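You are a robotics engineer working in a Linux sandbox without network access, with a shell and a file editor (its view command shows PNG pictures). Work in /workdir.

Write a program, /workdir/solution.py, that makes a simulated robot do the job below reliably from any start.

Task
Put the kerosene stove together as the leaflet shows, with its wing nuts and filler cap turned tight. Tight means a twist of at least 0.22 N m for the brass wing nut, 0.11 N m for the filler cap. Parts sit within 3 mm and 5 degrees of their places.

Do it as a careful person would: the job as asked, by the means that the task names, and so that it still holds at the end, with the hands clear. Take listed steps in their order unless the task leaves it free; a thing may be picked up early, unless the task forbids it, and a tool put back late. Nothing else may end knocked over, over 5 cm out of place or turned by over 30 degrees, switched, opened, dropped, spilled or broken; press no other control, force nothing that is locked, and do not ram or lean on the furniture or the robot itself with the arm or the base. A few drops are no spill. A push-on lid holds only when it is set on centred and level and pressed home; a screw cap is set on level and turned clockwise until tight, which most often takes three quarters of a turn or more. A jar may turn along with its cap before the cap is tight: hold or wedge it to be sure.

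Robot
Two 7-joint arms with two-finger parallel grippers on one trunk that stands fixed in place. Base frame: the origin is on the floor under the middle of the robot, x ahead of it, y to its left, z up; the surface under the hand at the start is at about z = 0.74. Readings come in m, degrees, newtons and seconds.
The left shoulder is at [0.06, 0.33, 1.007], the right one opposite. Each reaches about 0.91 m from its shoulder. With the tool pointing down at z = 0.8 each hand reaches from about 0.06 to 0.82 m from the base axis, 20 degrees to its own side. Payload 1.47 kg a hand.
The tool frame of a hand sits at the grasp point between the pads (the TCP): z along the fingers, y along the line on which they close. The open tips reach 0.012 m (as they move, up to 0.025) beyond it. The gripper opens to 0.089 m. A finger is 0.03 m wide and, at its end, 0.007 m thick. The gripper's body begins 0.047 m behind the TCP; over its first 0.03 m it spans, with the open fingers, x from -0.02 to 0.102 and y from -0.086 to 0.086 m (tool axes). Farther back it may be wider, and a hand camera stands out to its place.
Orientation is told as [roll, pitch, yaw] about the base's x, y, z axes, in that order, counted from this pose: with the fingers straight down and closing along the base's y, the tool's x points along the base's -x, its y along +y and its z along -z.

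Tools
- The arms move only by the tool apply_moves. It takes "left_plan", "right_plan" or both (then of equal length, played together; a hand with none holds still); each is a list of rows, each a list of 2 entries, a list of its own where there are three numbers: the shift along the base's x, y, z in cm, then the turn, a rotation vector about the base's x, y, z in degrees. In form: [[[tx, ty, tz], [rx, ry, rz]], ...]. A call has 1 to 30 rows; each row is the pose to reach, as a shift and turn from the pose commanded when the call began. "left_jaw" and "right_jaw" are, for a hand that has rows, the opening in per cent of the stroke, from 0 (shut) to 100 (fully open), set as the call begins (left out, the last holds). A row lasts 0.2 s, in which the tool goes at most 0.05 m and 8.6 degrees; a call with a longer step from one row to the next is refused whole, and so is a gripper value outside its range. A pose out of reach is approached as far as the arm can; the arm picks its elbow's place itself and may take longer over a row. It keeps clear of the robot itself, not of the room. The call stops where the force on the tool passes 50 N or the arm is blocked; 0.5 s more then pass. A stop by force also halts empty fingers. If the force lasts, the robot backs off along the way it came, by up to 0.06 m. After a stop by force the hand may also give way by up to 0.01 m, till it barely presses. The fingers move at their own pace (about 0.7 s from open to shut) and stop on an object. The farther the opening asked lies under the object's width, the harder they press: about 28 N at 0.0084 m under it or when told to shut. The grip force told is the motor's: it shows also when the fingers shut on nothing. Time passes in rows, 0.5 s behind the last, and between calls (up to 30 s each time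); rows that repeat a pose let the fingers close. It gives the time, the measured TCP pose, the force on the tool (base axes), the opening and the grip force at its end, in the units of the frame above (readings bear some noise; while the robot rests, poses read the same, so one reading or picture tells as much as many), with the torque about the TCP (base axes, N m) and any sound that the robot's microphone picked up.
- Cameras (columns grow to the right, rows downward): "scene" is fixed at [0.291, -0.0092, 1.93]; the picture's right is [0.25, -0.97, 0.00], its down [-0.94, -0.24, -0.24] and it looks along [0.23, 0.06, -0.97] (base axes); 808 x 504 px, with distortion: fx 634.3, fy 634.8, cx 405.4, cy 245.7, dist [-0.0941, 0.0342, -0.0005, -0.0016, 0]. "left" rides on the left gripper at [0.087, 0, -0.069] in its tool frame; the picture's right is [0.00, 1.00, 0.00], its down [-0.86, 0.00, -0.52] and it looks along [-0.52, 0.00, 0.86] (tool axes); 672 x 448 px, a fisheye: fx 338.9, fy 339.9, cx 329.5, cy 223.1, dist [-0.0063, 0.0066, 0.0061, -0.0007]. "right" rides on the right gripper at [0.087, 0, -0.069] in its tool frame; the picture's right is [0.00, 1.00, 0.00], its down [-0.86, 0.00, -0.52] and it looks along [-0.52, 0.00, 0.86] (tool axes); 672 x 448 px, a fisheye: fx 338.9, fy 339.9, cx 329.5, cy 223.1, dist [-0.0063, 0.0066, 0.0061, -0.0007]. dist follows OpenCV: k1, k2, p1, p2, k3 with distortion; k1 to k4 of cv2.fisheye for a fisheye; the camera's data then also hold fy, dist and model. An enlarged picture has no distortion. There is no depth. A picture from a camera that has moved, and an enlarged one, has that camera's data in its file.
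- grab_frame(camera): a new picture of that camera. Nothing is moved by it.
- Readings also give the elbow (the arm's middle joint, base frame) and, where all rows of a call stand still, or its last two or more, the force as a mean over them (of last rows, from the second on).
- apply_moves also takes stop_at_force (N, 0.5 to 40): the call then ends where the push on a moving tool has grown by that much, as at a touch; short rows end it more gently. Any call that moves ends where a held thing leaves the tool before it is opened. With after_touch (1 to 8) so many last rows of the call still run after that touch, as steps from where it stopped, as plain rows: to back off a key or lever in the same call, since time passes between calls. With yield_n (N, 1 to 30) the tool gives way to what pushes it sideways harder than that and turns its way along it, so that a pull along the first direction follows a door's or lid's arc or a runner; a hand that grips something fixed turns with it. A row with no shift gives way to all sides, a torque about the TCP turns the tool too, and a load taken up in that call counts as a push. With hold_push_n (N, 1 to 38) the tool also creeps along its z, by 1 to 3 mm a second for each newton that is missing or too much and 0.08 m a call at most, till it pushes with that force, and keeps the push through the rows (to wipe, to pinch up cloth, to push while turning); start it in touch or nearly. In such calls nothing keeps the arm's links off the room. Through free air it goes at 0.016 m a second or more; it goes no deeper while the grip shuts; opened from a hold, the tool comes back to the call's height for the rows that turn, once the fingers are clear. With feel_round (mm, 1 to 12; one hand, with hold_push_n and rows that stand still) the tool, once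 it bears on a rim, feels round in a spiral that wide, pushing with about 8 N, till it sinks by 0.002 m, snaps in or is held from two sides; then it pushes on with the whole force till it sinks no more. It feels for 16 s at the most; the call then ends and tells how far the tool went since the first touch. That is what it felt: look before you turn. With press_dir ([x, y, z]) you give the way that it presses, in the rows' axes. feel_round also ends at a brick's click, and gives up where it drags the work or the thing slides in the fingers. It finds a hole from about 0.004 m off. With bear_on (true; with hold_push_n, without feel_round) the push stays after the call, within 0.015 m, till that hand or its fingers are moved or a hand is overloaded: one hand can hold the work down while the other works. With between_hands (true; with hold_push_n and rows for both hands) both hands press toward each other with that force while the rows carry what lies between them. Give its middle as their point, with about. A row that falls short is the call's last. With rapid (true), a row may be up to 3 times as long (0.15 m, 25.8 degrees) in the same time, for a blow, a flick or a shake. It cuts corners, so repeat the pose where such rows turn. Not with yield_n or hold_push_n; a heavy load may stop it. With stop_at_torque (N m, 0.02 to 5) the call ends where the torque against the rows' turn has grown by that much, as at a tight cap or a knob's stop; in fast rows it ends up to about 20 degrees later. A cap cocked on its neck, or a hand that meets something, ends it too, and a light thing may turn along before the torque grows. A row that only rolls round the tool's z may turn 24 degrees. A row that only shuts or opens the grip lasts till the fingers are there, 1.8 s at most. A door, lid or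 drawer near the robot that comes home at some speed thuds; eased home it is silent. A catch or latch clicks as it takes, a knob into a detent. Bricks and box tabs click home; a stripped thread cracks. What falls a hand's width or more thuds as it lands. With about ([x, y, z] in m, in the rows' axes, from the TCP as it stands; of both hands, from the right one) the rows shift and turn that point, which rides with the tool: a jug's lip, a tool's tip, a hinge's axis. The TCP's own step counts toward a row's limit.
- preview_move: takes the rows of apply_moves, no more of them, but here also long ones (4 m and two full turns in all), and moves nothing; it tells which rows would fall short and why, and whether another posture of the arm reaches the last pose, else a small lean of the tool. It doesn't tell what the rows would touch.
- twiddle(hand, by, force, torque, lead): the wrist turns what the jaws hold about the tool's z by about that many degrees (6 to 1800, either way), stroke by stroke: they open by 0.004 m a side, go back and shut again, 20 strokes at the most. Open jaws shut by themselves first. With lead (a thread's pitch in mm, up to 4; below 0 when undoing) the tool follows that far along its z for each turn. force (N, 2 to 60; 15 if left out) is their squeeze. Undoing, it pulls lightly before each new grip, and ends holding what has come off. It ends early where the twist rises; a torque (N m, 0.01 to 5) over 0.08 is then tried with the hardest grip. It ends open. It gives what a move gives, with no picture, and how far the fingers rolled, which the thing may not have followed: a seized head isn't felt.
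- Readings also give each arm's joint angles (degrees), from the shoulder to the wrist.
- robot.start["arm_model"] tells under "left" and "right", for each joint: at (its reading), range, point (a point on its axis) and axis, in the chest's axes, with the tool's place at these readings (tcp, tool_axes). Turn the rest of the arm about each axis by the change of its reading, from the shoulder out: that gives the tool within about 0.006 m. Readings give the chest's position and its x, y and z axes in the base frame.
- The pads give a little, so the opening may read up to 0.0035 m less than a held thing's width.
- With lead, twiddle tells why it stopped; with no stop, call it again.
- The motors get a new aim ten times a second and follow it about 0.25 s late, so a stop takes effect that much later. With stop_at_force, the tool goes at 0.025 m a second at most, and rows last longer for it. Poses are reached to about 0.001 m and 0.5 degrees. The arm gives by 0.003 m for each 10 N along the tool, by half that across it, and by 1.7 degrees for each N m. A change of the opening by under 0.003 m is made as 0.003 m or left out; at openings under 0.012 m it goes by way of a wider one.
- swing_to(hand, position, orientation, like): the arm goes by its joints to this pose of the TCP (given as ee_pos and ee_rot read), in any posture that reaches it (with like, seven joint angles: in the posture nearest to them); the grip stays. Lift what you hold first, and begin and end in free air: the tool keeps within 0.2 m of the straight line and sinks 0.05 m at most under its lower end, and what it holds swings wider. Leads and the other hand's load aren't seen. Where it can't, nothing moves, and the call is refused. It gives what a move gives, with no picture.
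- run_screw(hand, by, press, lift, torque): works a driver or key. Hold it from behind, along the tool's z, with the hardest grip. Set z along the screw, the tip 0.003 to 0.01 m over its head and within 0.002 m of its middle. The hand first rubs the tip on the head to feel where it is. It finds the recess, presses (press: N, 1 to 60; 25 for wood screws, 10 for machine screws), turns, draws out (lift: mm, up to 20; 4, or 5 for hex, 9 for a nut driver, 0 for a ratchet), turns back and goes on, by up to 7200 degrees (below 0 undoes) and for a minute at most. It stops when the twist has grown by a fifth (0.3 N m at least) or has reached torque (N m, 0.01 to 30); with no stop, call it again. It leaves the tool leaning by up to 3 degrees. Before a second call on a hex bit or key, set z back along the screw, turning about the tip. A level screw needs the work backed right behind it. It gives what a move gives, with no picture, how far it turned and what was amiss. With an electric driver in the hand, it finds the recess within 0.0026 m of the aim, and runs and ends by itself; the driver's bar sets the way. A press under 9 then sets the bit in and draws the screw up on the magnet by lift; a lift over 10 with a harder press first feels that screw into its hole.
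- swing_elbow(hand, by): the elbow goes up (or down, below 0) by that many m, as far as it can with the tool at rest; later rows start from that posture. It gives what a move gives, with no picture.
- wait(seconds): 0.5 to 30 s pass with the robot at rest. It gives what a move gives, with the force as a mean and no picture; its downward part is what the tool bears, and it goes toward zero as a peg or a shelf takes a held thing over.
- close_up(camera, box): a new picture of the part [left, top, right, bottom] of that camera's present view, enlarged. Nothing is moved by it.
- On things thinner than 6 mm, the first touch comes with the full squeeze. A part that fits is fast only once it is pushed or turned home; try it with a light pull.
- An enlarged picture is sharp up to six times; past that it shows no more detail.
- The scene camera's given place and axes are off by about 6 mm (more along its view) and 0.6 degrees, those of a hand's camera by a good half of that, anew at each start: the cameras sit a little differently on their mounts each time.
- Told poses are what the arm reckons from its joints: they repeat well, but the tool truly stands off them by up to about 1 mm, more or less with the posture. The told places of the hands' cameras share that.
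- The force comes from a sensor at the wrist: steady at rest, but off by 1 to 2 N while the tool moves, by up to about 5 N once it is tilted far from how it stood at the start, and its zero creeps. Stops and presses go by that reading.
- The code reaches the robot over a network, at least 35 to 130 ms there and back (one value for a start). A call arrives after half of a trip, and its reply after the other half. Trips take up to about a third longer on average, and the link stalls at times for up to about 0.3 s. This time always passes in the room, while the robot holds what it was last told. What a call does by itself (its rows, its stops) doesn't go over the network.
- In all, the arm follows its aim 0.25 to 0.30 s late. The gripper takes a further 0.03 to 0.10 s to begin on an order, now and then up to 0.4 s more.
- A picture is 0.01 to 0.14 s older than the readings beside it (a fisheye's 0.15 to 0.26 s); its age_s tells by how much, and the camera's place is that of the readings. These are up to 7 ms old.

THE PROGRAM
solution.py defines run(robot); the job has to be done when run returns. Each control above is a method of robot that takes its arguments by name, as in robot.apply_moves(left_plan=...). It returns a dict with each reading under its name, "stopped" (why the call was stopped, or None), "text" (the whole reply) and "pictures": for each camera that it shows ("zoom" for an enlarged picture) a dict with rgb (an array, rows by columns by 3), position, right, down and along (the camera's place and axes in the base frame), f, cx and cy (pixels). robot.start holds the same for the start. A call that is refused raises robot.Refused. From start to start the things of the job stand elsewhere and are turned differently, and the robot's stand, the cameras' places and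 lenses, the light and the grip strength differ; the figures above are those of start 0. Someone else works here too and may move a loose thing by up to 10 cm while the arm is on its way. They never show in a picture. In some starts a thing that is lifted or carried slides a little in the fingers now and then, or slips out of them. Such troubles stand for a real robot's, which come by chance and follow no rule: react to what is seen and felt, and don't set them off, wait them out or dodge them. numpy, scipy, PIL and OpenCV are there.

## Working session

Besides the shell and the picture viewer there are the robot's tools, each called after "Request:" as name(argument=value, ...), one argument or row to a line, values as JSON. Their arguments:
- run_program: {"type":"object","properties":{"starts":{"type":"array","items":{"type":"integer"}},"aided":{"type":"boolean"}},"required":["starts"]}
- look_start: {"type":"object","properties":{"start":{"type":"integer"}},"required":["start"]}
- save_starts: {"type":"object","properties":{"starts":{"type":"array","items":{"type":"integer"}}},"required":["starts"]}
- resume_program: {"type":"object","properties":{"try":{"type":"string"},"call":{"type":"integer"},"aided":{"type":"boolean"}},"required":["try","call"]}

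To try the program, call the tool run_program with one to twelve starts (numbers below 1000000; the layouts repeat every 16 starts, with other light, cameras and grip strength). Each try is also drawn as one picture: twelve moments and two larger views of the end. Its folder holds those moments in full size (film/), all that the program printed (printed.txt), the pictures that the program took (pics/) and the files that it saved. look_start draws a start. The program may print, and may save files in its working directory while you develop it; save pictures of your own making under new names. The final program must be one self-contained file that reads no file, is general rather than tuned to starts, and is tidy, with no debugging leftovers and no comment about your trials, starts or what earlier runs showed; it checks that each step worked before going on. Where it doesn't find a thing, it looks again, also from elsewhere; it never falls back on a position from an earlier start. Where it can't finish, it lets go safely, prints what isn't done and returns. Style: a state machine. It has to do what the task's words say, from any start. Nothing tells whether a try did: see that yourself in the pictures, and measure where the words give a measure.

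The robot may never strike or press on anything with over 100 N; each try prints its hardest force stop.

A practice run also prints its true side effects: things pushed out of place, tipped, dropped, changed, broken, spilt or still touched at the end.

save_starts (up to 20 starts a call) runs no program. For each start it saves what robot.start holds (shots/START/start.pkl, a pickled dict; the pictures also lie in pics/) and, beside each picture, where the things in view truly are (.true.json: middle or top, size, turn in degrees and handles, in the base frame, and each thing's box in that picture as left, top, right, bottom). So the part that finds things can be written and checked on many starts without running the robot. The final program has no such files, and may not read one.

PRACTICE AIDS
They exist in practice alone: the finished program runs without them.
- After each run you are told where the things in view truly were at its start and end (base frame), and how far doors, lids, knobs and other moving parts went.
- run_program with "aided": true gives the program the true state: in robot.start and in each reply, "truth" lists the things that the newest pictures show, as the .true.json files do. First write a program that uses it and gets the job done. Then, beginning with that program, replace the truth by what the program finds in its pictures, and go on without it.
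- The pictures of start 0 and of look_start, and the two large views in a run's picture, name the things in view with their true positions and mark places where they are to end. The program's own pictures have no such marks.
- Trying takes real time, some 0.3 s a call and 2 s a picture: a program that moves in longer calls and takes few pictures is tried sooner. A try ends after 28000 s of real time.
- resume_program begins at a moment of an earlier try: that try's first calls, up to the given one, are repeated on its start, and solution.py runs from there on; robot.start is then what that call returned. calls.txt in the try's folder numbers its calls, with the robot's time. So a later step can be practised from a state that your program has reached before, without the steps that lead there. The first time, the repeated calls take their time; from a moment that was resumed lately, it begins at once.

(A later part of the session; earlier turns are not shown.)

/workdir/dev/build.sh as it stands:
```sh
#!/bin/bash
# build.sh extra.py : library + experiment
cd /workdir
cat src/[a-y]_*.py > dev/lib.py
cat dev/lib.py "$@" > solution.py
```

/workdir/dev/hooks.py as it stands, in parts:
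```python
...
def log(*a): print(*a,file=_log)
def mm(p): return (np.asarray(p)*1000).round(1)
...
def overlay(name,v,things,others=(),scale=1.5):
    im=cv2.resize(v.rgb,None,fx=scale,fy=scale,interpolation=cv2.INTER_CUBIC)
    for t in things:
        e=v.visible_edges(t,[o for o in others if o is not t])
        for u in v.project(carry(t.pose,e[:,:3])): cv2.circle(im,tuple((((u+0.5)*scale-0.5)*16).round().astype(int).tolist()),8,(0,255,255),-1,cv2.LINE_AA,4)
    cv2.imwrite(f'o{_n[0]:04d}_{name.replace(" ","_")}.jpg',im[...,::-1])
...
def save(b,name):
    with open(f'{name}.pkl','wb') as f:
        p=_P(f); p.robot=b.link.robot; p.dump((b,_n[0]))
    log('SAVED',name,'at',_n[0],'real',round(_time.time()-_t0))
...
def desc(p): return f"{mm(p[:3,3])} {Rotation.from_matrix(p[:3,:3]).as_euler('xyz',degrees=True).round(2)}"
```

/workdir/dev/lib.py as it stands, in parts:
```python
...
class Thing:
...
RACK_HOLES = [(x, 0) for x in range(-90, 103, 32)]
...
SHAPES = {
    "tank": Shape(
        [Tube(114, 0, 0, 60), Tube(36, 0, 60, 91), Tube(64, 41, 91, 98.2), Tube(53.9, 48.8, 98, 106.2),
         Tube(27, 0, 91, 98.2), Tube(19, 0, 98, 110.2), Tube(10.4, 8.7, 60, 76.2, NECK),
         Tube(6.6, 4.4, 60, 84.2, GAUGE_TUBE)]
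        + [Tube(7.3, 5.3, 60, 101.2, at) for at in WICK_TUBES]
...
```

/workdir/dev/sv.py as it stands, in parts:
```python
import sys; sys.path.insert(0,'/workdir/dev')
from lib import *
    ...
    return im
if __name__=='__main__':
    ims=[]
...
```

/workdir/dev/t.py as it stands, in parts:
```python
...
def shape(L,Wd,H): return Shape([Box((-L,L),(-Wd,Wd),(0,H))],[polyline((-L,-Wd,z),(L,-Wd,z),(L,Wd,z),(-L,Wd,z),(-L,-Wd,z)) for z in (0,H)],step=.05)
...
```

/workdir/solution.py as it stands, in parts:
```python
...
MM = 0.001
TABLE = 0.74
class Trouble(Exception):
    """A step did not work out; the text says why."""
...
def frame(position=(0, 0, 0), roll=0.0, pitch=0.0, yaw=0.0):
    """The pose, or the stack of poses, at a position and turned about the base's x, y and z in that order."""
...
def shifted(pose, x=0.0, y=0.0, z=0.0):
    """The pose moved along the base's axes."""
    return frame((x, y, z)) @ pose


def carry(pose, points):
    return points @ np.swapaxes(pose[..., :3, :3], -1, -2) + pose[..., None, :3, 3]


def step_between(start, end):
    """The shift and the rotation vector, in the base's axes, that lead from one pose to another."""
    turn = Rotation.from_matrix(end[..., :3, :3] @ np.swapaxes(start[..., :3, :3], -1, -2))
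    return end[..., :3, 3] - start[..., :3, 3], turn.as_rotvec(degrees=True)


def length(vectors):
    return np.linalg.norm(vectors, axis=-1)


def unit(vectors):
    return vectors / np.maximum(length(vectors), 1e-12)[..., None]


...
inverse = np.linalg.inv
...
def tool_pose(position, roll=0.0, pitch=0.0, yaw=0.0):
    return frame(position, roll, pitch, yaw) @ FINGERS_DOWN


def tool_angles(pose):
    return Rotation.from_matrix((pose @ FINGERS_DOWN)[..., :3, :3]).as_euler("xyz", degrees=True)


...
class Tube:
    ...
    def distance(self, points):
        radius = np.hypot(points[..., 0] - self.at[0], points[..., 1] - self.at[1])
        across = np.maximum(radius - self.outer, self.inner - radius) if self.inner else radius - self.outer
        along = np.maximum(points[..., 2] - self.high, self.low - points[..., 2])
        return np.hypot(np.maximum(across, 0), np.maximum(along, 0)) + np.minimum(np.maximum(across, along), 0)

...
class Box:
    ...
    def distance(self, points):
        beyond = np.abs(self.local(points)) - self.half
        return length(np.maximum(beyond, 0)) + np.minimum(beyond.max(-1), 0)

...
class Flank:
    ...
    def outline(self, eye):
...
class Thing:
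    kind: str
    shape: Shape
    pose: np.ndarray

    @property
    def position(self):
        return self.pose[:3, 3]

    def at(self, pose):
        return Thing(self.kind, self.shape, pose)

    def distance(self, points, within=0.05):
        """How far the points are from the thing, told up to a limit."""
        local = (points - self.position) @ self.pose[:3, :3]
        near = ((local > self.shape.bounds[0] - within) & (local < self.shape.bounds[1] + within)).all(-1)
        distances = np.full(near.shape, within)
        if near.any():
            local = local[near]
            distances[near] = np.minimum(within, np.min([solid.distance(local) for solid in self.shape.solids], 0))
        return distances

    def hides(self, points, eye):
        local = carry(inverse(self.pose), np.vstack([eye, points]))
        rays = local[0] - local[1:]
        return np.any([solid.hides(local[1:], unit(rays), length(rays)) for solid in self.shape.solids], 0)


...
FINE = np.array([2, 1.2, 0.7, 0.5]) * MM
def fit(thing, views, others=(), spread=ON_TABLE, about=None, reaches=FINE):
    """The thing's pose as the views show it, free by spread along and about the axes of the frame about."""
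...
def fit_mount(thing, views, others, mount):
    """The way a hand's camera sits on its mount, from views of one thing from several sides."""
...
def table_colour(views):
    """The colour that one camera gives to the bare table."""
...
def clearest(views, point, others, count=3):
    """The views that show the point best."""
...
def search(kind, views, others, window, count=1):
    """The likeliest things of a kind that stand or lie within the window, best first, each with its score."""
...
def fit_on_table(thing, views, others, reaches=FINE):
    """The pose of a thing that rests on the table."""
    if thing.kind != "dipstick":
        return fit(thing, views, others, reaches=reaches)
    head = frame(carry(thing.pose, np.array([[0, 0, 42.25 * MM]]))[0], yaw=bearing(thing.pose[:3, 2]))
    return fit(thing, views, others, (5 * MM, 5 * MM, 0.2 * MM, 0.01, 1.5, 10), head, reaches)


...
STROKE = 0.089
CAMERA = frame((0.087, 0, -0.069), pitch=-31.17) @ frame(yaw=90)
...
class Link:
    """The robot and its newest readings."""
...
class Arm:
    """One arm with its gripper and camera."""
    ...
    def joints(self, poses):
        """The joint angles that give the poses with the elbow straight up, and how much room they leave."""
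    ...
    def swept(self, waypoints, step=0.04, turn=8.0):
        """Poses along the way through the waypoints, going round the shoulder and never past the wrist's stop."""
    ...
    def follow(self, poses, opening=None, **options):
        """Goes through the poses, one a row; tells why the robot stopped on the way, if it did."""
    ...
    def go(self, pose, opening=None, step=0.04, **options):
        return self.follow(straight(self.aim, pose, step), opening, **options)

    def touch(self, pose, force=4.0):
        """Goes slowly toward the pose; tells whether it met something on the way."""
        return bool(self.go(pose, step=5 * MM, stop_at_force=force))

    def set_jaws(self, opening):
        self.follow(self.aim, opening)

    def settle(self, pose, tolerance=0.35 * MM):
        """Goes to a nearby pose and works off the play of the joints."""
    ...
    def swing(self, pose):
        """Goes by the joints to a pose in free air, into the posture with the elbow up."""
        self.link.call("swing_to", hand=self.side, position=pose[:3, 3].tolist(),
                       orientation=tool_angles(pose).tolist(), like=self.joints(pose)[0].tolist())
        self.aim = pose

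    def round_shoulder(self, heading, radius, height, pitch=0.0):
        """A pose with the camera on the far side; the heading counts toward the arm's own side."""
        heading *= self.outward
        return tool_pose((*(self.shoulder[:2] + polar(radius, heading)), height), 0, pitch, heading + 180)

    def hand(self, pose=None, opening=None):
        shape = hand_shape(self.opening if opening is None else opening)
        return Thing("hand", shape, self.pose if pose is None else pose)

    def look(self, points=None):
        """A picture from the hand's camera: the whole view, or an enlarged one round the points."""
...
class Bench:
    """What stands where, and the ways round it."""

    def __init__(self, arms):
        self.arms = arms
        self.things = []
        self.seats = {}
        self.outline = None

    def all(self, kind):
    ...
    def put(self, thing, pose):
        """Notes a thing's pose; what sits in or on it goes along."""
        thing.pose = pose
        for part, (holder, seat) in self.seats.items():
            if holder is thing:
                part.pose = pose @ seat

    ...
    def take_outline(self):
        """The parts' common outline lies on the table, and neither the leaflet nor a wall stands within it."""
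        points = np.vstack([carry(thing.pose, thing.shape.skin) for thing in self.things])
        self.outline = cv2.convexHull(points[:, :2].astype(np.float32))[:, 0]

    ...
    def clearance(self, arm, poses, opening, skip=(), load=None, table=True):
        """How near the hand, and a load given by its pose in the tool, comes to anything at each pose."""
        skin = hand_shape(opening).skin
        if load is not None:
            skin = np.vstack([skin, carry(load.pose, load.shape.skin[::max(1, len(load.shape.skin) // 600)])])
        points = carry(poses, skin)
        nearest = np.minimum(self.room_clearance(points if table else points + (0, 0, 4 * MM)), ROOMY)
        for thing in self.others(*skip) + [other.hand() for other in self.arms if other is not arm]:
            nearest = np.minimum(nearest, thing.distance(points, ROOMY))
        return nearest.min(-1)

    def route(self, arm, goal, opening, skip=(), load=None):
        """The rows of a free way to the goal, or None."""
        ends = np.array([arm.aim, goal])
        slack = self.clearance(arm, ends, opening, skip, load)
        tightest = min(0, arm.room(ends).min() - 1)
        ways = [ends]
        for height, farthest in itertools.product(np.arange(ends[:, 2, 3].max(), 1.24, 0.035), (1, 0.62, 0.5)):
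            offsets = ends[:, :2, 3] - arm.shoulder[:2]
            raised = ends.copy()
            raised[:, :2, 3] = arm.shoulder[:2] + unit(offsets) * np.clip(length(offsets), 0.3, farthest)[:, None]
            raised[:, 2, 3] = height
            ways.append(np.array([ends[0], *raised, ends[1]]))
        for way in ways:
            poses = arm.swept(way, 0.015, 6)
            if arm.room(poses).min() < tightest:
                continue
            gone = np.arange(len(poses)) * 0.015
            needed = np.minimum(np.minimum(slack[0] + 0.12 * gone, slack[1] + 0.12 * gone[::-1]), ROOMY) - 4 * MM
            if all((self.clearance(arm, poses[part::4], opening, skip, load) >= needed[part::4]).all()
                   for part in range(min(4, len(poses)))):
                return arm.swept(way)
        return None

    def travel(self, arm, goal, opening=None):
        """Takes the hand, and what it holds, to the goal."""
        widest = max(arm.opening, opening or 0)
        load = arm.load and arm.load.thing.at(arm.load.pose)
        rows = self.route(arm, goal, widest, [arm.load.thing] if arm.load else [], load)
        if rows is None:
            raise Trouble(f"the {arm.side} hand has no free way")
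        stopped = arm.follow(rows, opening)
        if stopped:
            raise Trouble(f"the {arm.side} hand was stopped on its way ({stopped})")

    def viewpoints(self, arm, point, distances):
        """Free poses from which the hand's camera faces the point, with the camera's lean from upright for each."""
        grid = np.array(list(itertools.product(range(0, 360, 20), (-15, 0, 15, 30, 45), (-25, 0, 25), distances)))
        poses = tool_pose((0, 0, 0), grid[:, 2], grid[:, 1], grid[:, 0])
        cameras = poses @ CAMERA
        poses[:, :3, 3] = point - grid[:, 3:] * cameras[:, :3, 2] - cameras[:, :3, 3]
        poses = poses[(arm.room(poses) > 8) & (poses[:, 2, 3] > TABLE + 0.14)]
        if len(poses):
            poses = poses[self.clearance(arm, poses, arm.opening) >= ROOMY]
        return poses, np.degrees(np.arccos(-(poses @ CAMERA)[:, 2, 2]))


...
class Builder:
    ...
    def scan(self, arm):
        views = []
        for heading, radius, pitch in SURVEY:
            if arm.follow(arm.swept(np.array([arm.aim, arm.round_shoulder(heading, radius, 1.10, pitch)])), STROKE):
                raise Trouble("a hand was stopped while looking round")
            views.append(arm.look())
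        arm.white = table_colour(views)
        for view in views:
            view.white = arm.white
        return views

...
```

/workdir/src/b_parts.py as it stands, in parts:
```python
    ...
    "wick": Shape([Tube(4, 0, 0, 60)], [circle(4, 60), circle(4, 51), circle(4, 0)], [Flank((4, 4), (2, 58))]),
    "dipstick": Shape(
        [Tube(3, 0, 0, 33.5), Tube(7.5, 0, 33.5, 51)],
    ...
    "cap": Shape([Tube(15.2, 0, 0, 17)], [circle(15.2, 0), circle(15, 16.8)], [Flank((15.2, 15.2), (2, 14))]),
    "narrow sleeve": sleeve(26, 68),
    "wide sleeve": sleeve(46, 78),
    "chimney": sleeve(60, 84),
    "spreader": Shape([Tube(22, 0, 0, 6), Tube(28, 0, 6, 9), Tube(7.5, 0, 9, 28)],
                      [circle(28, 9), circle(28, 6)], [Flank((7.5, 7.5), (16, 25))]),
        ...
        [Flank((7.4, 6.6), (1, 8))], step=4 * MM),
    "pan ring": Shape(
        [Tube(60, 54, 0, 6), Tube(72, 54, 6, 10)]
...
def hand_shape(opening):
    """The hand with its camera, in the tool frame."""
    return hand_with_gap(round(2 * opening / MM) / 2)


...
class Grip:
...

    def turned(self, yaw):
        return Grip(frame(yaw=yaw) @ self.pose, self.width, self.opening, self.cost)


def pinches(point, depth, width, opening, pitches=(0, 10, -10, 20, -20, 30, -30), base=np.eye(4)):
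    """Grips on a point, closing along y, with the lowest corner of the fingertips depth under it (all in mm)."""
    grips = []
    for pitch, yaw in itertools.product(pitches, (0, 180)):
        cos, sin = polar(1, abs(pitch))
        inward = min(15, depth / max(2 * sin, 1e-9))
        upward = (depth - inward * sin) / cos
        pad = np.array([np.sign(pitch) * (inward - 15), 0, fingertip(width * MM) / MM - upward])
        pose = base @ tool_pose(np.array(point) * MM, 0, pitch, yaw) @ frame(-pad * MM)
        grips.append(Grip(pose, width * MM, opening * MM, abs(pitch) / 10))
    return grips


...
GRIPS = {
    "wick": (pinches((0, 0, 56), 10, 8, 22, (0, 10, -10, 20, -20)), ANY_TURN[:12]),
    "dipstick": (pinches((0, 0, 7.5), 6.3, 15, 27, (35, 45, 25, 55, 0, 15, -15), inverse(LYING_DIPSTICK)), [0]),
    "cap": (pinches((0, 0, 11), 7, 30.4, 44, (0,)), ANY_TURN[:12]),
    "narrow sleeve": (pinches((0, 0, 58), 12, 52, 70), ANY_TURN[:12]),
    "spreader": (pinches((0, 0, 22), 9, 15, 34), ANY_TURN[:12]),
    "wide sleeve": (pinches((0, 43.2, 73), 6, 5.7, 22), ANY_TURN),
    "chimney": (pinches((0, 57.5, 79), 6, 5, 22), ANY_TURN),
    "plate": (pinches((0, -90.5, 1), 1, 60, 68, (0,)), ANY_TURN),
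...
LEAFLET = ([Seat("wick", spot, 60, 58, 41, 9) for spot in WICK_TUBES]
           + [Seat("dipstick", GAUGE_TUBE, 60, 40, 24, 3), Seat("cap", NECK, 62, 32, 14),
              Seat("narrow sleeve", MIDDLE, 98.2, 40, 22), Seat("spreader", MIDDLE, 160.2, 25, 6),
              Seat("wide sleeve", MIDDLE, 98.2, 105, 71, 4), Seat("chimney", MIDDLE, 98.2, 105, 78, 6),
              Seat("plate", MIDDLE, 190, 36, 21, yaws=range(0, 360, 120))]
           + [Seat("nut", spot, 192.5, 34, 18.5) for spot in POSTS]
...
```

```bash
cd /workdir && cat > src/e_bench.py <<'E'


# ------------------------------------------------------------------------------------ the table and paths

ROOMY = 0.03
LIFT = 0.095
HEADROOM = TABLE + 0.265


class Bench:
    """What stands where, and the ways round it."""

    def __init__(self, arms):
        self.arms = arms
        self.things = []
        self.holders = {}
        self.outline = None

    def all(self, kind):
        return [thing for thing in self.things if thing.kind == kind]

    @property
    def tank(self):
        return self.all("tank")[0]

    def others(self, *left_out):
        return [thing for thing in self.things if thing not in left_out]

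    def contents(self, holder):
        return [part for part in self.holders if self.holders[part] is holder]

    def put(self, thing, pose):
        """Notes a thing's pose; what sits in or on it goes along."""
        for part in self.contents(thing):
            part.pose = pose @ inverse(thing.pose) @ part.pose
        thing.pose = pose

    def take_outline(self):
        """The parts' common outline lies on the table, and neither the leaflet nor a wall stands within it."""
        points = np.vstack([carry(thing.pose, thing.shape.skin) for thing in self.things])
        self.outline = cv2.convexHull(points[:, :2].astype(np.float32))[:, 0]

    def depth_in_outline(self, point):
        return cv2.pointPolygonTest(self.outline, (float(point[0]), float(point[1])), True)

    def room_clearance(self, points):
        """The distance of the points from where the leaflet and the unseen parts of the room may begin."""
        corners = self.outline[np.argsort(self.outline[:, 1])]
        chord = np.interp(corners[:, 1], corners[[0, -1], 1], corners[[0, -1], 0])
        back = corners[corners[:, 0] >= chord - 1e-6]
        beyond = np.interp(points[..., 1], back[:, 1], back[:, 0]) + 0.09 - points[..., 0]
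        right, left = min(corners[0, 1] - 0.22, -0.6), max(corners[-1, 1] + 0.22, 0.6)
        return np.min([np.maximum(beyond, points[..., 2] - HEADROOM), points[..., 1] - right, left - points[..., 1]], 0)

    def clearance(self, poses, opening, obstacles, load=None):
        """How near the hand, and a load given by its pose in the tool, comes to anything at each pose."""
        skin = hand_shape(opening).skin
        if load is not None:
            skin = np.vstack([skin, carry(load.pose, load.shape.skin[::max(1, len(load.shape.skin) // 600)])])
        points = carry(poses, skin)
        nearest = np.minimum(self.room_clearance(points), ROOMY)
        for thing in obstacles:
            nearest = np.minimum(nearest, thing.distance(points, ROOMY))
        return nearest.min(-1)

    def obstacles(self, arm):
        held = arm.load.thing if arm.load else None
        return self.others(held) + [other.hand() for other in self.arms if other is not arm]

    def route(self, arm, goal, opening):
        """The rows of a free way to the goal, or None."""
        obstacles, load = self.obstacles(arm), arm.load and arm.load.thing.at(arm.load.pose)
        ends = np.array([arm.aim, goal])
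        slack = self.clearance(ends, opening, obstacles, load)
        tightest = min(0, arm.room(ends).min() - 1)
        ways = [ends]
        for height, farthest in itertools.product(np.arange(ends[:, 2, 3].max(), 1.24, 0.035), (1, 0.62, 0.5)):
            offsets = ends[:, :2, 3] - arm.shoulder[:2]
            raised = ends.copy()
            raised[:, :2, 3] = arm.shoulder[:2] + unit(offsets) * np.clip(length(offsets), 0.3, farthest)[:, None]
            raised[:, 2, 3] = height
            ways.append(np.array([ends[0], *raised, ends[1]]))
        for way in ways:
            poses = arm.swept(way, 0.015, 6)
            if arm.room(poses).min() < tightest:
                continue
            shifts, turns = step_between(poses[:, None], ends)
            aside = length(shifts[..., :2]) + 0.002 * length(turns)
            needed = np.minimum((slack + 0.2 * aside).min(1), ROOMY) - 3 * MM
            if all((self.clearance(poses[part::4], opening, obstacles, load) >= needed[part::4]).all()
                   for part in range(min(4, len(poses)))):
                return arm.swept(way)
        return None

    def travel(self, arm, goal, opening=None):
        """Takes the hand, and what it holds, to the goal, and lets it come to rest there."""
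        rows = self.route(arm, goal, max(arm.opening, opening or 0))
        if rows is None:
            raise Trouble(f"the {arm.side} hand has no free way")
        stopped = arm.follow([*rows, goal], opening)
        if stopped:
            raise Trouble(f"the {arm.side} hand was stopped on its way ({stopped})")

    def viewpoints(self, arm, point, distances):
        """Free poses from which the hand's camera faces the point, with the camera's lean from upright for each."""
        grid = np.array(list(itertools.product(range(0, 360, 20), (-15, 0, 15, 30, 45), (-25, 0, 25), distances)))
        poses = tool_pose((0, 0, 0), grid[:, 2], grid[:, 1], grid[:, 0])
        cameras = poses @ CAMERA
        poses[:, :3, 3] = point - grid[:, 3:] * cameras[:, :3, 2] - cameras[:, :3, 3]
        poses = poses[(arm.room(poses) > 8) & (poses[:, 2, 3] > TABLE + 0.14)]
        if len(poses):
            poses = poses[self.clearance(poses, arm.opening, self.obstacles(arm)) >= ROOMY]
        return poses, np.degrees(np.arccos(-(poses @ CAMERA)[:, 2, 2]))

    def effort(self, arm, poses, opening, lift, obstacles):
        """What speaks against each pose of the hand and the way straight up from it: infinite where it can't be."""
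        room = np.minimum(arm.room(poses), arm.room(shifted(poses, z=lift)))
        efforts = np.where(room > 0, np.maximum(0, 25 - room) / 10, np.inf)
        if (room > 0).any():
            gaps = self.clearance(poses[room > 0], opening, obstacles)
            efforts[room > 0] += np.where(gaps > MM, np.maximum(0, 12 * MM - gaps) / (4 * MM), np.inf)
        return efforts

    def errand(self, thing, goals=(), seat=None, arms=None, left_out=()):
        """The easiest way to pick a thing up and put it at one of the goals, or None."""
        grips, turns = GRIPS[thing.kind]
        obstacles = self.others(thing, *self.contents(thing), *left_out)
        hover, drop = (seat.hover * MM, (seat.drop or 0) * MM) if seat else (LIFT, 0)
        best = None
        for grip, arm in itertools.product(grips, arms or self.arms):
            if best and best.effort <= grip.cost:
                continue
            holds = frame(yaw=np.array(turns)) @ grip.pose
            efforts = grip.cost + self.effort(arm, thing.pose @ holds, grip.opening, LIFT, obstacles)
            known = {}
            for index in np.argsort(efforts):
                if efforts[index] >= (best.effort if best else np.inf):
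                    break
                there = [0.0]
                if len(goals):
                    poses = shifted(goals @ holds[index], z=drop)
                    keys = [tuple(np.round(pose, 4).flat) for pose in poses]
                    if any(key not in known for key in keys):
                        known.update(zip(keys, self.effort(arm, poses, grip.release, hover - drop, obstacles)))
                    there = [known[key] for key in keys]
                if efforts[index] + min(there) < (best.effort if best else np.inf):
                    goal = goals[np.argmin(there)] if len(goals) else None
                    best = Errand(thing, arm, grip.turned(turns[index]), goal, seat, efforts[index] + min(there))
        return best


@dataclass
class Errand:
    """A part's way to its seat or, without one, to another place on the table."""
    thing: Thing
    arm: Arm
    grip: Grip
    goal: np.ndarray
    seat: Seat
    effort: float
E
python - <<'E'
p='/workdir/src/b_parts.py'; s=open(p).read()
s=s.replace('''    def turned(self, yaw):''','''    @property
    def release(self):
        return max(self.width + 8 * MM, 13 * MM)

    def turned(self, yaw):''')
open(p,'w').write(s)
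E
cat > src/f_task.py <<'E'


# ----------------------------------------------------------------------------------------------- the job

WORKSPACE = ((0.16, -0.62), (0.92, 0.74))
SURVEY = ((20, 0.42, 20), (15, 0.62, 35), (-25, 0.62, 35), (-45, 0.44, 20), (-10, 0.40, 15))
PARTS = {"tank": 1, "plate": 1, "pan ring": 1, "chimney": 1, "wide sleeve": 1, "narrow sleeve": 1, "spreader": 1,
         "rack": 1, "cap": 1, "dipstick": 1, "nut": 3}


@dataclass
class Load:
    thing: Thing
    pose: np.ndarray
    grip: Grip


def around(point, half):
    return point[:2] - half, point[:2] + half


def outline_of(thing):
    return carry(thing.pose, thing.shape.edges[:, :3])


class Builder:
    def __init__(self, robot):
        self.link = Link(robot)
        self.arms = [Arm(self.link, side) for side in ("left", "right")]
        self.bench = Bench(self.arms)

    def rest_pose(self, arm):
        return arm.round_shoulder(22, 0.31, 1.16)

    def park(self, arm):
        if length(arm.aim[:3, 3] - self.rest_pose(arm)[:3, 3]) > 0.01:
            self.bench.travel(arm, self.rest_pose(arm))

    def travel(self, arm, goal, opening=None):
        for other in self.arms:
            if other is not arm:
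                self.park(other)
        self.bench.travel(arm, goal, opening)

    def scan(self, arm):
        views = []
        for heading, radius, pitch in SURVEY:
            goal = arm.round_shoulder(heading, radius, 1.10, pitch)
            if arm.follow([*arm.swept(np.array([arm.aim, goal])), goal], STROKE):
                raise Trouble("a hand was stopped while looking round")
            views.append(arm.look())
        arm.white = table_colour(views)
        for view in views:
            view.white = arm.white
        return views

    def survey(self):
        for arm in self.arms[::-1]:
            arm.go(shifted(arm.aim, z=max(0.0, 1.12 - arm.aim[2, 3])))
        for arm in sorted(self.arms, key=lambda arm: -arm.outward * arm.aim[1, 3]):
            arm.swing(self.rest_pose(arm))
        views = []
        for arm in self.arms[::-1]:
            own = self.scan(arm)
            (_, tank), = search("tank", own, [], WORKSPACE)
            self.bench.things = [tank]
            self.bench.outline = np.float32([(0.1, -0.3), (0.7, -0.3), (0.7, 0.4), (0.1, 0.4)])
            self.calibrate(arm, tank, own)
            views += own
            self.park(arm)
        for kind, count in list(PARTS.items())[1:]:
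            found = search(kind, views, self.bench.things, WORKSPACE, count)
            self.bench.things += [thing for _, thing in found]
        self.bench.take_outline()

    def calibrate(self, arm, tank, views):
        middle = tank.position + (0, 0, 0.1)
        poses, leans = self.bench.viewpoints(arm, middle, (0.26, 0.32))
        poses = poses[(leans < 52) & (poses[:, 2, 3] > HEADROOM)]
        turns = Rotation.from_matrix(poses[:, :3, :3])
        spins = arm.joints(poses)[0][:, 6]
        chosen = [int(np.argmin(spins))]
        for _ in range(3):
            chosen.append(int(np.argmax(np.min([(turns * turns[index].inv()).magnitude() for index in chosen], 0))))
        close = []
        for index in sorted(chosen, key=lambda index: spins[index]):
            self.bench.travel(arm, poses[index])
            close.append(arm.look(carry(tank.pose, tank.shape.edges[:, :3])))
        tank.pose, arm.mount, match = fit_mount(tank, close + clearest(views, middle, []), [], arm.mount)
        for view in views + close:
            view.pose = view.told @ arm.mount

    def plan(self, thing, seat):
        errand = self.bench.errand(thing, self.bench.tank.pose @ seat.pose(np.array(seat.yaws)), seat)
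        errand.goal = inverse(self.bench.tank.pose) @ errand.goal
        return errand

    def fetch(self, errand):
        thing, arm, grip = errand.thing, errand.arm, errand.grip
        self.travel(arm, shifted(thing.pose @ grip.pose, z=LIFT), grip.opening)
        view = arm.look(outline_of(thing))
        pose, match = fit_on_table(thing, [view], self.bench.others(thing), np.r_[4 * MM, 3 * MM, FINE])
        log('  found', thing.kind, desc(pose), 'moved', mm(pose[:3, 3] - thing.position), match)
        self.bench.put(thing, pose)
        overlay('fetch ' + thing.kind, view, [thing], self.bench.things)

    def pick(self, errand):
        thing, arm, grip = errand.thing, errand.arm, errand.grip
        goal = thing.pose @ grip.pose
        arm.settle(shifted(goal, z=LIFT), 0.5 * MM)
        if thing.kind == "plate":
            arm.touch(shifted(goal, z=-5 * MM))
            arm.go(shifted(arm.aim, z=0.7 * MM))
        elif arm.touch(goal):
            raise Trouble(f"the hand met something on its way down to the {thing.kind}")
        arm.set_jaws(0)
        held = inverse(arm.pose) @ thing.pose
        held[1, 3] = inverse(grip.pose)[1, 3]
        arm.load = Load(thing, held, grip)
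        if arm.go(shifted(arm.aim, z=LIFT), step=0.02):
            raise Trouble("lift")

    def aim(self, errand):
        thing, arm, grip, seat, tank = errand.thing, errand.arm, errand.grip, errand.seat, self.bench.tank
        self.travel(arm, shifted(tank.pose @ errand.goal @ inverse(arm.load.pose), z=seat.hover * MM))
        thing.pose = arm.pose @ arm.load.pose
        views = [arm.look(), arm.look(outline_of(thing))]
        pad = arm.pose @ frame((0, 0, 0.018))
        pose, match = fit(thing, views, self.bench.others(thing), (1.5 * MM, 0.5 * MM, 1.5 * MM, 2, 3, 1), pad)
        log('  in hand', desc(inverse(pad) @ pose @ inverse(thing.pose) @ pad), match)
        thing.pose, arm.load.pose = pose, inverse(arm.pose) @ pose
        pose, match = fit(tank, views, self.bench.others(tank), (3 * MM, 3 * MM, 0.3 * MM, 0.05, 0.05, 2))
        log('  tank', desc(pose), match)
        self.bench.put(tank, pose)
        overlay('aim ' + thing.kind, views[0], [thing, tank], self.bench.things)
        overlay('aimz ' + thing.kind, views[1], [thing, tank], self.bench.things)

    def insert(self, errand):
        thing, arm, grip, seat, tank = errand.thing, errand.arm, errand.grip, errand.seat, self.bench.tank
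        home = tank.pose @ errand.goal @ inverse(arm.load.pose)
        arm.settle(shifted(home, z=(seat.entry + 5) * MM))
        touched = arm.touch(shifted(home, z=(-3 if seat.drop is None else seat.drop) * MM))
        log('  inserted', touched, mm(arm.pose[:3, 3] - home[:3, 3]))

    def release(self, errand):
        thing, arm, grip, seat, tank = errand.thing, errand.arm, errand.grip, errand.seat, self.bench.tank
        arm.set_jaws(grip.release)
        arm.load = None
        thing.pose = tank.pose @ errand.goal
        self.bench.holders[thing] = tank
        arm.go(shifted(arm.aim, z=0.05), step=0.02)
        views = [arm.look(outline_of(thing))]
        pose, match = fit(thing, views, self.bench.others(thing), (2 * MM, 2 * MM, 3 * MM, 2, 2, 5))
        log('  seated', desc(inverse(thing.pose) @ pose), match)
        overlay('seated ' + thing.kind, views[0], [thing.at(pose), tank], self.bench.others(thing))
E
cat > dev/e11.py <<'E'
def run(robot):
    b=Builder(robot); b.survey()
    for t in b.bench.things: log(t.kind,desc(t.pose))
    for a in b.arms: log(desc(a.mount))
    save(b,'surveyed')
    for seat in LEAFLET[8:13]:
        t0=_time.time()
        e=b.plan(b.bench.all(seat.kind)[0],seat); log('PLAN',seat.kind,e.arm.side,e.effort,tool_angles(e.thing.pose@e.grip.pose),tool_angles(b.bench.tank.pose@e.goal@e.grip.pose),_time.time()-t0)
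        b.fetch(e); b.pick(e); b.aim(e); b.insert(e); b.release(e)
        save(b,seat.kind.split()[0])
E
dev/build.sh dev/hooks.py dev/e11.py; python -c "import ast;ast.parse(open('solution.py').read())"
```

```text
(no output)
```

Request:
run_program(
  starts=[0],
)

```text
start 0: the program crashed; ended at 21 s after 14 calls; force stops 0; side effects: none; picture: runs/016_start0/film.png
truly, at the start (base frame, m): stove tank middle [0.564, 0.18, 0.845], turned -74.0 degrees; stove wick middle [0.374, 0.5, 0.778], turned -93.0 degrees; stove wick middle [0.372, 0.468, 0.778], turned -93.0 degrees; stove wick middle [0.371, 0.436, 0.778], turned -93.0 degrees; stove wick middle [0.369, 0.404, 0.778], turned -93.0 degrees; stove wick middle [0.368, 0.372, 0.778], turned -93.0 degrees; stove wick middle [0.366, 0.34, 0.778], turned -93.0 degrees; fuel dipstick middle [0.347, 0.596, 0.746], turned -128.0 degrees; narrow flame sleeve middle [0.434, -0.197, 0.774], turned -118.0 degrees; flame spreader middle [0.531, -0.257, 0.754], turned 176.0 degrees; wide flame sleeve middle [0.505, -0.381, 0.779], turned 106.0 degrees; stove chimney middle [0.384, -0.048, 0.782], turned -88.0 degrees; stove top plate middle [0.565, 0.492, 0.746], turned 102.0 degrees; pan ring middle [0.605, -0.1, 0.76], turned -84.0 degrees; brass wing nut middle [0.392, 0.222, 0.749], turned -74.0 degrees; brass wing nut middle [0.366, 0.089, 0.749], turned -141.0 degrees
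truly, at the end (base frame, m): stove tank middle [0.564, 0.18, 0.845], turned -74.0 degrees; stove wick middle [0.374, 0.5, 0.778], turned -93.0 degrees; stove wick middle [0.372, 0.468, 0.778], turned -93.0 degrees; stove wick middle [0.371, 0.436, 0.778], turned -93.0 degrees; stove wick middle [0.369, 0.404, 0.778], turned -93.0 degrees; stove wick middle [0.368, 0.372, 0.778], turned -93.0 degrees; stove wick middle [0.366, 0.34, 0.778], turned -93.0 degrees; fuel dipstick middle [0.347, 0.596, 0.746], turned -128.0 degrees; narrow flame sleeve middle [0.434, -0.197, 0.774], turned -118.0 degrees; flame spreader middle [0.531, -0.257, 0.754], turned 176.0 degrees; wide flame sleeve middle [0.505, -0.381, 0.779], turned 106.0 degrees; stove chimney middle [0.384, -0.048, 0.782], turned -88.0 degrees; stove top plate middle [0.565, 0.492, 0.746], turned 102.0 degrees; pan ring middle [0.605, -0.1, 0.76], turned -84.0 degrees; brass wing nut middle [0.392, 0.222, 0.749], turned -74.0 degrees; brass wing nut middle [0.366, 0.089, 0.749], turned -141.0 degrees
Traceback (most recent call last):
  File "solution.py", line 1267, in run
    b=Builder(robot); b.survey()
                      ~~~~~~~~^^
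  File "solution.py", line 1133, in survey
    self.calibrate(arm, tank, own)
    ~~~~~~~~~~~~~~^^^^^^^^^^^^^^^^
  File "solution.py", line 1152, in calibrate
    self.bench.travel(arm, poses[index])
    ~~~~~~~~~~~~~~~~~^^^^^^^^^^^^^^^^^^^
  File "solution.py", line 1002, in travel
    rows = self.route(arm, goal, max(arm.opening, opening or 0))
  File "solution.py", line 992, in route
    shifts, turns = step_between(poses[:, None], ends)
                    ~~~~~~~~~~~~^^^^^^^^^^^^^^^^^^^^^^
  File "solution.py", line 57, in step_between
    turn = Rotation.from_matrix(end[..., :3, :3] @ np.swapaxes(start[..., :3, :3], -1, -2))
  File "scipy/spatial/transform/_rotation.pyx", line 1128, in scipy.spatial.transform._rotation.Rotation.from_matrix
ValueError: Expected `matrix` to have shape (3, 3) or (N, 3, 3), got (33, 2, 3, 3)
```

```bash
cd /workdir && python - <<'E'
p='src/e_bench.py'; s=open(p).read()
s=s.replace('''            shifts, turns = step_between(poses[:, None], ends)
            aside = length(shifts[..., :2]) + 0.002 * length(turns)
            needed = np.minimum((slack + 0.2 * aside).min(1), ROOMY) - 3 * MM
''','''            allowed = [gap + 0.2 * (length(shifts[:, :2]) + 2 * MM * length(turns))
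                       for gap, (shifts, turns) in zip(slack, (step_between(poses, end) for end in ends))]
            needed = np.minimum(np.min(allowed, 0), ROOMY) - 3 * MM
''')
open(p,'w').write(s)
E
dev/build.sh dev/hooks.py dev/e11.py
cat > dev/mock.py <<'E'
# offline planning bench: layouts from the truth files, ideal arms
import sys, pickle, json, time
sys.path.insert(0,'/workdir/dev')
from lib import *
import lib
np.set_printoptions(precision=3,suppress=True,linewidth=170)
NAMES={'stove tank':'tank','narrow flame sleeve':'narrow sleeve','flame spreader':'spreader','wide flame sleeve':'wide sleeve','stove chimney':'chimney','stove top plate':'plate','pan ring':'pan ring','brass wing nut':'nut'}
class Fake:
    class Refused(Exception): pass
    def __init__(s,start): s.start=start
def layout(s):
    d=pickle.load(open(f'/workdir/shots/{s}/start.pkl','rb'))
    b=Builder(Fake(d)); T={}
    for c in ('scene','left','right'):
        for t in json.load(open(f'/workdir/shots/{s}/pics/000_{c}.true.json'))['things']: T[(t['name'],tuple(t['centre']))]=t
    ws=[t for k,t in T.items() if k[0]=='stove wick']; w=ws[0]
    for k,t in T.items():
        if k[0] in NAMES:
            kind=NAMES[k[0]]; p=frame((*t['centre'][:2],TABLE),yaw=t['yaw'])
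            if kind=='pan ring': p=p@frame((-0.0096,0,0))
            b.bench.things.append(Thing(kind,SHAPES[kind],p))
    rack=Thing('rack',SHAPES['rack'],frame((*w['centre'][:2],TABLE),yaw=w['yaw'])@frame((0.09,0,0))); b.bench.things.append(rack)
    for h in RACK_HOLES[:6]:
        t=Thing('wick',SHAPES['wick'],rack.pose@frame((h[0]*MM,0,8*MM))); b.bench.things.append(t); b.bench.holders[t]=rack
    for a in b.arms:
        a.aim=b.rest_pose(a); put(b,a,a.aim)
    b.bench.take_outline()
    return b
def put(b,a,pose,w=None):
    a.aim=pose; b.link.readings[a.side+'_ee_pos']=pose[:3,3]; b.link.readings[a.side+'_ee_rot']=tool_angles(pose)
    if w is not None: b.link.readings[a.side+'_width']=w
if __name__=='__main__':
    b=layout(int(sys.argv[1]))
    for seat in LEAFLET:
        loose=[t for t in b.bench.all(seat.kind) if b.bench.holders.get(t) is not b.bench.tank]
        if not loose: continue
        t0=time.time(); th=loose[0]; e=b.bench.errand(th,b.bench.tank.pose@seat.pose(np.array(seat.yaws)),seat)
        if e is None: print(seat.kind,'NONE'); th.pose=b.bench.tank.pose@seat.pose(); b.bench.holders[th]=b.bench.tank; continue
        t1=time.time(); a=e.arm
        for o in b.arms:
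            if o is not a: put(b,o,b.rest_pose(o))
        h=shifted(th.pose@e.grip.pose,z=LIFT); r1=b.bench.route(a,h,e.grip.opening); put(b,a,h,e.grip.width)
        a.load=Load(th,inverse(e.grip.pose),e.grip); h2=shifted(e.goal@e.grip.pose,z=seat.hover*MM); r2=b.bench.route(a,h2,e.grip.width); a.load=None
        put(b,a,h2,e.grip.release); th.pose=e.goal; b.bench.holders[th]=b.bench.tank
        print(seat.kind,a.side,round(e.effort,2),tool_angles(h).round(),tool_angles(h2).round(),r1 is not None and len(r1),r2 is not None and len(r2),'t',round(t1-t0,1),round(time.time()-t1,1))
E
python dev/mock.py 0
```

```text
wick left 1.85 [  0. -10. -93.] [ -0. -10.  76.] 9 27 t 0.1 0.1
wick left 1.87 [  0. -10. -93.] [   0.  -10. -164.] 28 12 t 0.1 0.1
wick left 2.19 [  0. -10. -93.] [   0.  -10. -149.] 12 11 t 0.2 0.1
wick left 2.61 [  0. -10. -93.] [  0. -10. -59.] 10 13 t 0.2 0.1
wick left 2.79 [-0. 10. 87.] [  0.  10. 151.] 33 16 t 0.2 0.2
wick left 2.1 [  0. -10. 177.] [  0. -10.  76.] 12 21 t 0.2 0.2
narrow sleeve left 0.3 [ 0.  0. 17.] [ 0. -0. 61.] 14 17 t 0.0 0.2
spreader right 3.2 [  0.  20. -79.] [   0.   20. -134.] 16 18 t 0.2 0.1
wide sleeve right 5.19 [ 0. 20. 91.] [   0.   20. -164.] 20 19 t 0.2 0.1
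chimney NONE
plate left 0.59 [  0.  -0. 102.] [ 0. -0. 46.] 13 16 t 0.1 0.1
nut left 5.2 [  0.  -0. -74.] [   0.   -0. -164.] 35 False t 0.1 0.3
nut left 3.63 [   0.   -0. -141.] [  0.  -0. 136.] 14 16 t 0.2 0.1
pan ring left 0.0 [  0.  -0. 132.] [ 0. -0. 52.] 13 15 t 0.0 0.1
```

```bash
cd /workdir && python - <<'E'
p='src/e_bench.py'; s=open(p).read()
s=s.replace("np.maximum(0, 12 * MM - gaps) / (4 * MM)","np.maximum(0, 8 * MM - gaps) / (4 * MM)")
open(p,'w').write(s)
p='src/b_parts.py'; s=open(p).read()
s=s.replace("abs(pitch) / 10))","abs(pitch) / 7))")
s=s.replace('pinches((0, 57.5, 79), 6, 5, 22)','pinches((0, 57.5, 79), 5, 5, 22)').replace('98.2, 105, 78, 6)','98.2, 105, 78, 6.5)')
s=s.replace('pinches((0, 43.2, 73), 6, 5.7, 22)','pinches((0, 43.2, 73), 5, 5.7, 22)').replace('98.2, 105, 71, 4)','98.2, 105, 71, 5)')
open(p,'w').write(s)
E
dev/build.sh dev/hooks.py dev/e11.py; cat > dev/t.py <<'E'
import sys; sys.path.insert(0,'dev')
from mock import *
b=layout(0); B=b.bench
for seat in LEAFLET[8:13]:
    t=B.all(seat.kind)[0]; t.pose=B.tank.pose@seat.pose()
seat=LEAFLET[13]; th=B.all('nut')[0]; e=B.errand(th,B.tank.pose@seat.pose(np.array(seat.yaws)),seat); a=e.arm
h=shifted(th.pose@e.grip.pose,z=LIFT); put(b,a,h,e.grip.width); a.load=Load(th,inverse(e.grip.pose),e.grip); h2=shifted(e.goal@e.grip.pose,z=seat.hover*MM)
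print(h[:3,3],h2[:3,3],a.room(np.array([h,h2])),B.outline)
print(B.clearance(np.array([h,h2]),0.0145,B.obstacles(a),th.at(a.load.pose)))
for hh in (0.97,1.0,1.04,1.08):
  for far in (1,.62,.5):
    ends=np.array([h,h2]); offsets = ends[:, :2, 3] - a.shoulder[:2]; raised=ends.copy(); raised[:, :2, 3] = a.shoulder[:2] + unit(offsets) * np.clip(length(offsets), 0.3, far)[:, None]; raised[:,2,3]=hh
    P=a.swept(np.array([h,*raised,h2]),.015,6); print(hh,far,a.room(P).min().round(1),(B.clearance(P,0.0145,B.obstacles(a),th.at(a.load.pose))*1000).round()[-22:])
E
python dev/t.py
```

```text
[0.392 0.222 0.862] [0.656 0.206 0.993] [23.707 24.4  ] [[ 0.703 -0.109]
 [ 0.685  0.494]
 [ 0.685  0.501]
 [ 0.685  0.507]
 [ 0.684  0.514]
 [ 0.682  0.52 ]
 [ 0.68   0.527]
 [ 0.678  0.533]
 [ 0.676  0.539]
 [ 0.673  0.545]
 [ 0.67   0.551]
 [ 0.667  0.557]
 [ 0.663  0.562]
 [ 0.659  0.568]
 [ 0.655  0.573]
 [ 0.65   0.577]
 [ 0.645  0.582]
 [ 0.64   0.586]
 [ 0.635  0.59 ]
 [ 0.629  0.594]
 [ 0.624  0.597]
 [ 0.618  0.6  ]
 [ 0.612  0.603]
 [ 0.605  0.606]
 [ 0.599  0.608]
 [ 0.593  0.609]
 [ 0.586  0.611]
 [ 0.58   0.612]
 [ 0.573  0.612]
 [ 0.566  0.612]
 [ 0.56   0.612]
 [ 0.553  0.612]
 [ 0.546  0.611]
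 [ 0.54   0.61 ]
 [ 0.533  0.608]
 [ 0.527  0.606]
 [ 0.521  0.604]
 [ 0.515  0.602]
 [ 0.351  0.531]
 [ 0.343  0.394]
 [ 0.339  0.305]
 [ 0.338  0.292]
 [ 0.324 -0.044]
 [ 0.324 -0.05 ]
 [ 0.325 -0.056]
 [ 0.326 -0.063]
 [ 0.328 -0.069]
 [ 0.464 -0.401]
 [ 0.467 -0.406]
 [ 0.47  -0.411]
 [ 0.475 -0.415]
 [ 0.479 -0.419]
 [ 0.485 -0.422]
 [ 0.49  -0.425]
 [ 0.496 -0.426]
 [ 0.502 -0.427]
 [ 0.509 -0.427]
 [ 0.515 -0.426]
 [ 0.521 -0.424]
 [ 0.526 -0.422]
 [ 0.531 -0.419]
 [ 0.536 -0.415]
 [ 0.54  -0.41 ]
 [ 0.544 -0.405]
 [ 0.702 -0.114]]
[0.002 0.016]
0.97 1 24.4 [30. 30. 27. 14.  3.  1.  2.  7. 11. 11. 11. 13. 17. 17. 17. 15. 12. 11.  1. -2.  1. 16.]
0.97 0.62 24.4 [30. 30. 27. 14.  3.  1.  2.  7. 11. 11. 11. 13. 17. 17. 17. 15. 12. 11.  1. -2.  1. 16.]
0.97 0.5 24.4 [20. 12.  4.  3.  1.  1.  3.  8.  2.  3.  6. 10. 11. 11. 14. 17. 20. 22. 23. 14. 13. 16.]
1.0 1 24.4 [30. 30. 30. 30. 30. 30. 30. 30. 30. 30. 29. 30. 30. 30. 30. 30. 30. 30. 29. 24. 22. 16.]
1.0 0.62 24.4 [30. 30. 30. 30. 30. 30. 30. 30. 30. 30. 29. 30. 30. 30. 30. 30. 30. 30. 29. 24. 22. 16.]
1.0 0.5 24.4 [30. 30. 30. 30. 30. 30. 29. 27. 24. 25. 27. 29. 30. 30. 30. 30. 30. 30. 30. 21. 17. 16.]
1.04 1 16.7 [30. 30. 30. 30. 30. 30. 30. 30. 30. 30. 30. 30. 30. 30. 30. 30. 30. 30. 30. 30. 30. 16.]
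1.04 0.62 16.7 [30. 30. 30. 30. 30. 30. 30. 30. 30. 30. 30. 30. 30. 30. 30. 30. 30. 30. 30. 30. 30. 16.]
1.04 0.5 24.4 [30. 30. 30. 30. 30. 30. 30. 30. 30. 30. 30. 30. 30. 30. 30. 30. 30. 30. 30. 30. 22. 16.]
1.08 1 9.6 [30. 30. 30. 30. 30. 30. 30. 30. 30. 30. 30. 30. 30. 30. 30. 30. 30. 30. 30. 30. 30. 16.]
1.08 0.62 9.6 [30. 30. 30. 30. 30. 30. 30. 30. 30. 30. 30. 30. 30. 30. 30. 30. 30. 30. 30. 30. 30. 16.]
1.08 0.5 24.4 [30. 30. 30. 30. 30. 30. 30. 30. 30. 30. 30. 30. 30. 30. 30. 30. 30. 30. 30. 30. 25. 16.]
```

```bash
cd /workdir && python - <<'E'
p='src/e_bench.py'; s=open(p).read()
s=s.replace('''        if (room > 0).any():
            gaps = self.clearance(poses[room > 0], opening, obstacles)
            efforts[room > 0] += np.where(gaps > MM, np.maximum(0, 8 * MM - gaps) / (4 * MM), np.inf)
        return efforts
''','''        gaps = np.where(room > 0, ROOMY, 0)
        for height in (0, 0.025, 0.05, 0.08, 0.11, 0.14, 0.18):
            free = gaps > MM
            if free.any():
                gaps[free] = np.minimum(gaps[free], self.clearance(shifted(poses[free], z=height), opening, obstacles))
        return efforts + np.where(gaps > MM, np.maximum(0, 8 * MM - gaps) / (4 * MM), np.inf)
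''')
open(p,'w').write(s)
E
dev/build.sh dev/hooks.py dev/e11.py; python dev/mock.py 0
```

```text
wick left 1.03 [  0.  -0. -93.] [  0.  -0. -74.] 9 13 t 0.2 0.1
wick left 1.31 [  0.  -0. -93.] [  0.   0. 166.] 14 15 t 0.2 0.1
wick left 1.5 [   0.  -10. -123.] [   0.  -10. -179.] 10 11 t 0.4 0.1
wick left 1.75 [   0.  -10. -123.] [  0. -10. -59.] 10 14 t 0.4 0.2
wick left 1.91 [  0.  -0. -93.] [  0.   0. 166.] 12 21 t 0.4 0.2
wick left 1.68 [  0. -10. 177.] [  0. -10.  61.] 12 22 t 0.4 0.2
narrow sleeve left 0.3 [ 0.  0. 17.] [ 0. -0. 61.] 14 17 t 0.2 0.2
spreader right 3.05 [  0.  20. -79.] [   0.   20. -134.] 16 18 t 0.6 0.1
wide sleeve right 4.74 [-0. 10. 91.] [   0.   10. -179.] 20 20 t 0.9 0.2
chimney left 1.46 [ 0. -0. 17.] [ 0. -0. 46.] 24 12 t 1.2 0.1
plate left 0.0 [  0.  -0. 102.] [ 0. -0. 46.] 10 16 t 0.1 0.1
nut left 6.42 [ -0. -10. -74.] [  0. -10. -89.] 35 10 t 0.3 0.1
nut left 2.63 [ 0. -0. 39.] [  0.  -0. 136.] 35 18 t 0.2 0.1
pan ring left 0.0 [  0.  -0. 132.] [ 0. -0. 52.] 13 15 t 0.0 0.1
```

Request:
run_program(
  starts=[0],
)

```text
start 0: the program crashed; ended at 92 s after 48 calls; force stops 0; side effects: none; picture: runs/017_start0/film.png
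truly, at the start (base frame, m): stove tank middle [0.564, 0.18, 0.845], turned -74.0 degrees; stove wick middle [0.374, 0.5, 0.778], turned -93.0 degrees; stove wick middle [0.372, 0.468, 0.778], turned -93.0 degrees; stove wick middle [0.371, 0.436, 0.778], turned -93.0 degrees; stove wick middle [0.369, 0.404, 0.778], turned -93.0 degrees; stove wick middle [0.368, 0.372, 0.778], turned -93.0 degrees; stove wick middle [0.366, 0.34, 0.778], turned -93.0 degrees; fuel dipstick middle [0.347, 0.596, 0.746], turned -128.0 degrees; narrow flame sleeve middle [0.434, -0.197, 0.774], turned -118.0 degrees; flame spreader middle [0.531, -0.257, 0.754], turned 176.0 degrees; wide flame sleeve middle [0.505, -0.381, 0.779], turned 106.0 degrees; stove chimney middle [0.384, -0.048, 0.782], turned -88.0 degrees; stove top plate middle [0.565, 0.492, 0.746], turned 102.0 degrees; pan ring middle [0.605, -0.1, 0.76], turned -84.0 degrees; brass wing nut middle [0.392, 0.222, 0.749], turned -74.0 degrees; brass wing nut middle [0.366, 0.089, 0.749], turned -141.0 degrees
truly, at the end (base frame, m): stove tank middle [0.564, 0.18, 0.845], turned -74.0 degrees; stove wick middle [0.374, 0.5, 0.778], turned -93.0 degrees; stove wick middle [0.372, 0.468, 0.778], turned -93.0 degrees; stove wick middle [0.371, 0.436, 0.778], turned -93.0 degrees; stove wick middle [0.369, 0.404, 0.778], turned -93.0 degrees; stove wick middle [0.368, 0.372, 0.778], turned -93.0 degrees; stove wick middle [0.366, 0.34, 0.778], turned -93.0 degrees; fuel dipstick middle [0.347, 0.596, 0.746], turned -128.0 degrees; narrow flame sleeve middle [0.434, -0.197, 0.774], turned -118.0 degrees; flame spreader middle [0.531, -0.257, 0.754], turned 176.0 degrees; wide flame sleeve middle [0.505, -0.381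, 0.779], turned 106.0 degrees; stove chimney middle [0.384, -0.048, 0.782], turned -88.0 degrees; stove top plate middle [0.565, 0.492, 0.746], turned 102.0 degrees; pan ring middle [0.605, -0.1, 0.76], turned -84.0 degrees; brass wing nut middle [0.392, 0.222, 0.749], turned -74.0 degrees; brass wing nut middle [0.366, 0.089, 0.749], turned -141.0 degrees
Traceback (most recent call last):
  File "solution.py", line 1276, in run
    b.fetch(e); b.pick(e); b.aim(e); b.insert(e); b.release(e)
                ~~~~~~^^^
  File "solution.py", line 1177, in pick
    arm.settle(shifted(goal, z=LIFT), 0.5 * MM)
    ~~~~~~~~~~^^^^^^^^^^^^^^^^^^^^^^^^^^^^^^^^^
  File "solution.py", line 876, in settle
    self.follow(shifted(pose, *0.55 * shift[:2]))
    ~~~~~~~~~~~^^^^^^^^^^^^^^^^^^^^^^^^^^^^^^^^^^
  File "solution.py", line 852, in follow
    stopped = self.link.call("apply_moves", **{f"{self.side}_plan": rows}, **options)["stopped"]
              ~~~~~~~~~~~~~~^^^^^^^^^^^^^^^^^^^^^^^^^^^^^^^^^^^^^^^^^^^^^^^^^^^^^^^^^
  File "solution.py", line 1233, in _logged
    r=_call(self,control,**k); _n[0]+=1
  File "solution.py", line 766, in call
    raise Trouble(f"{control} was refused: {refusal}") from None
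<run_path>.Trouble: apply_moves was refused: row 1 steps farther than a row can; nothing moved
```

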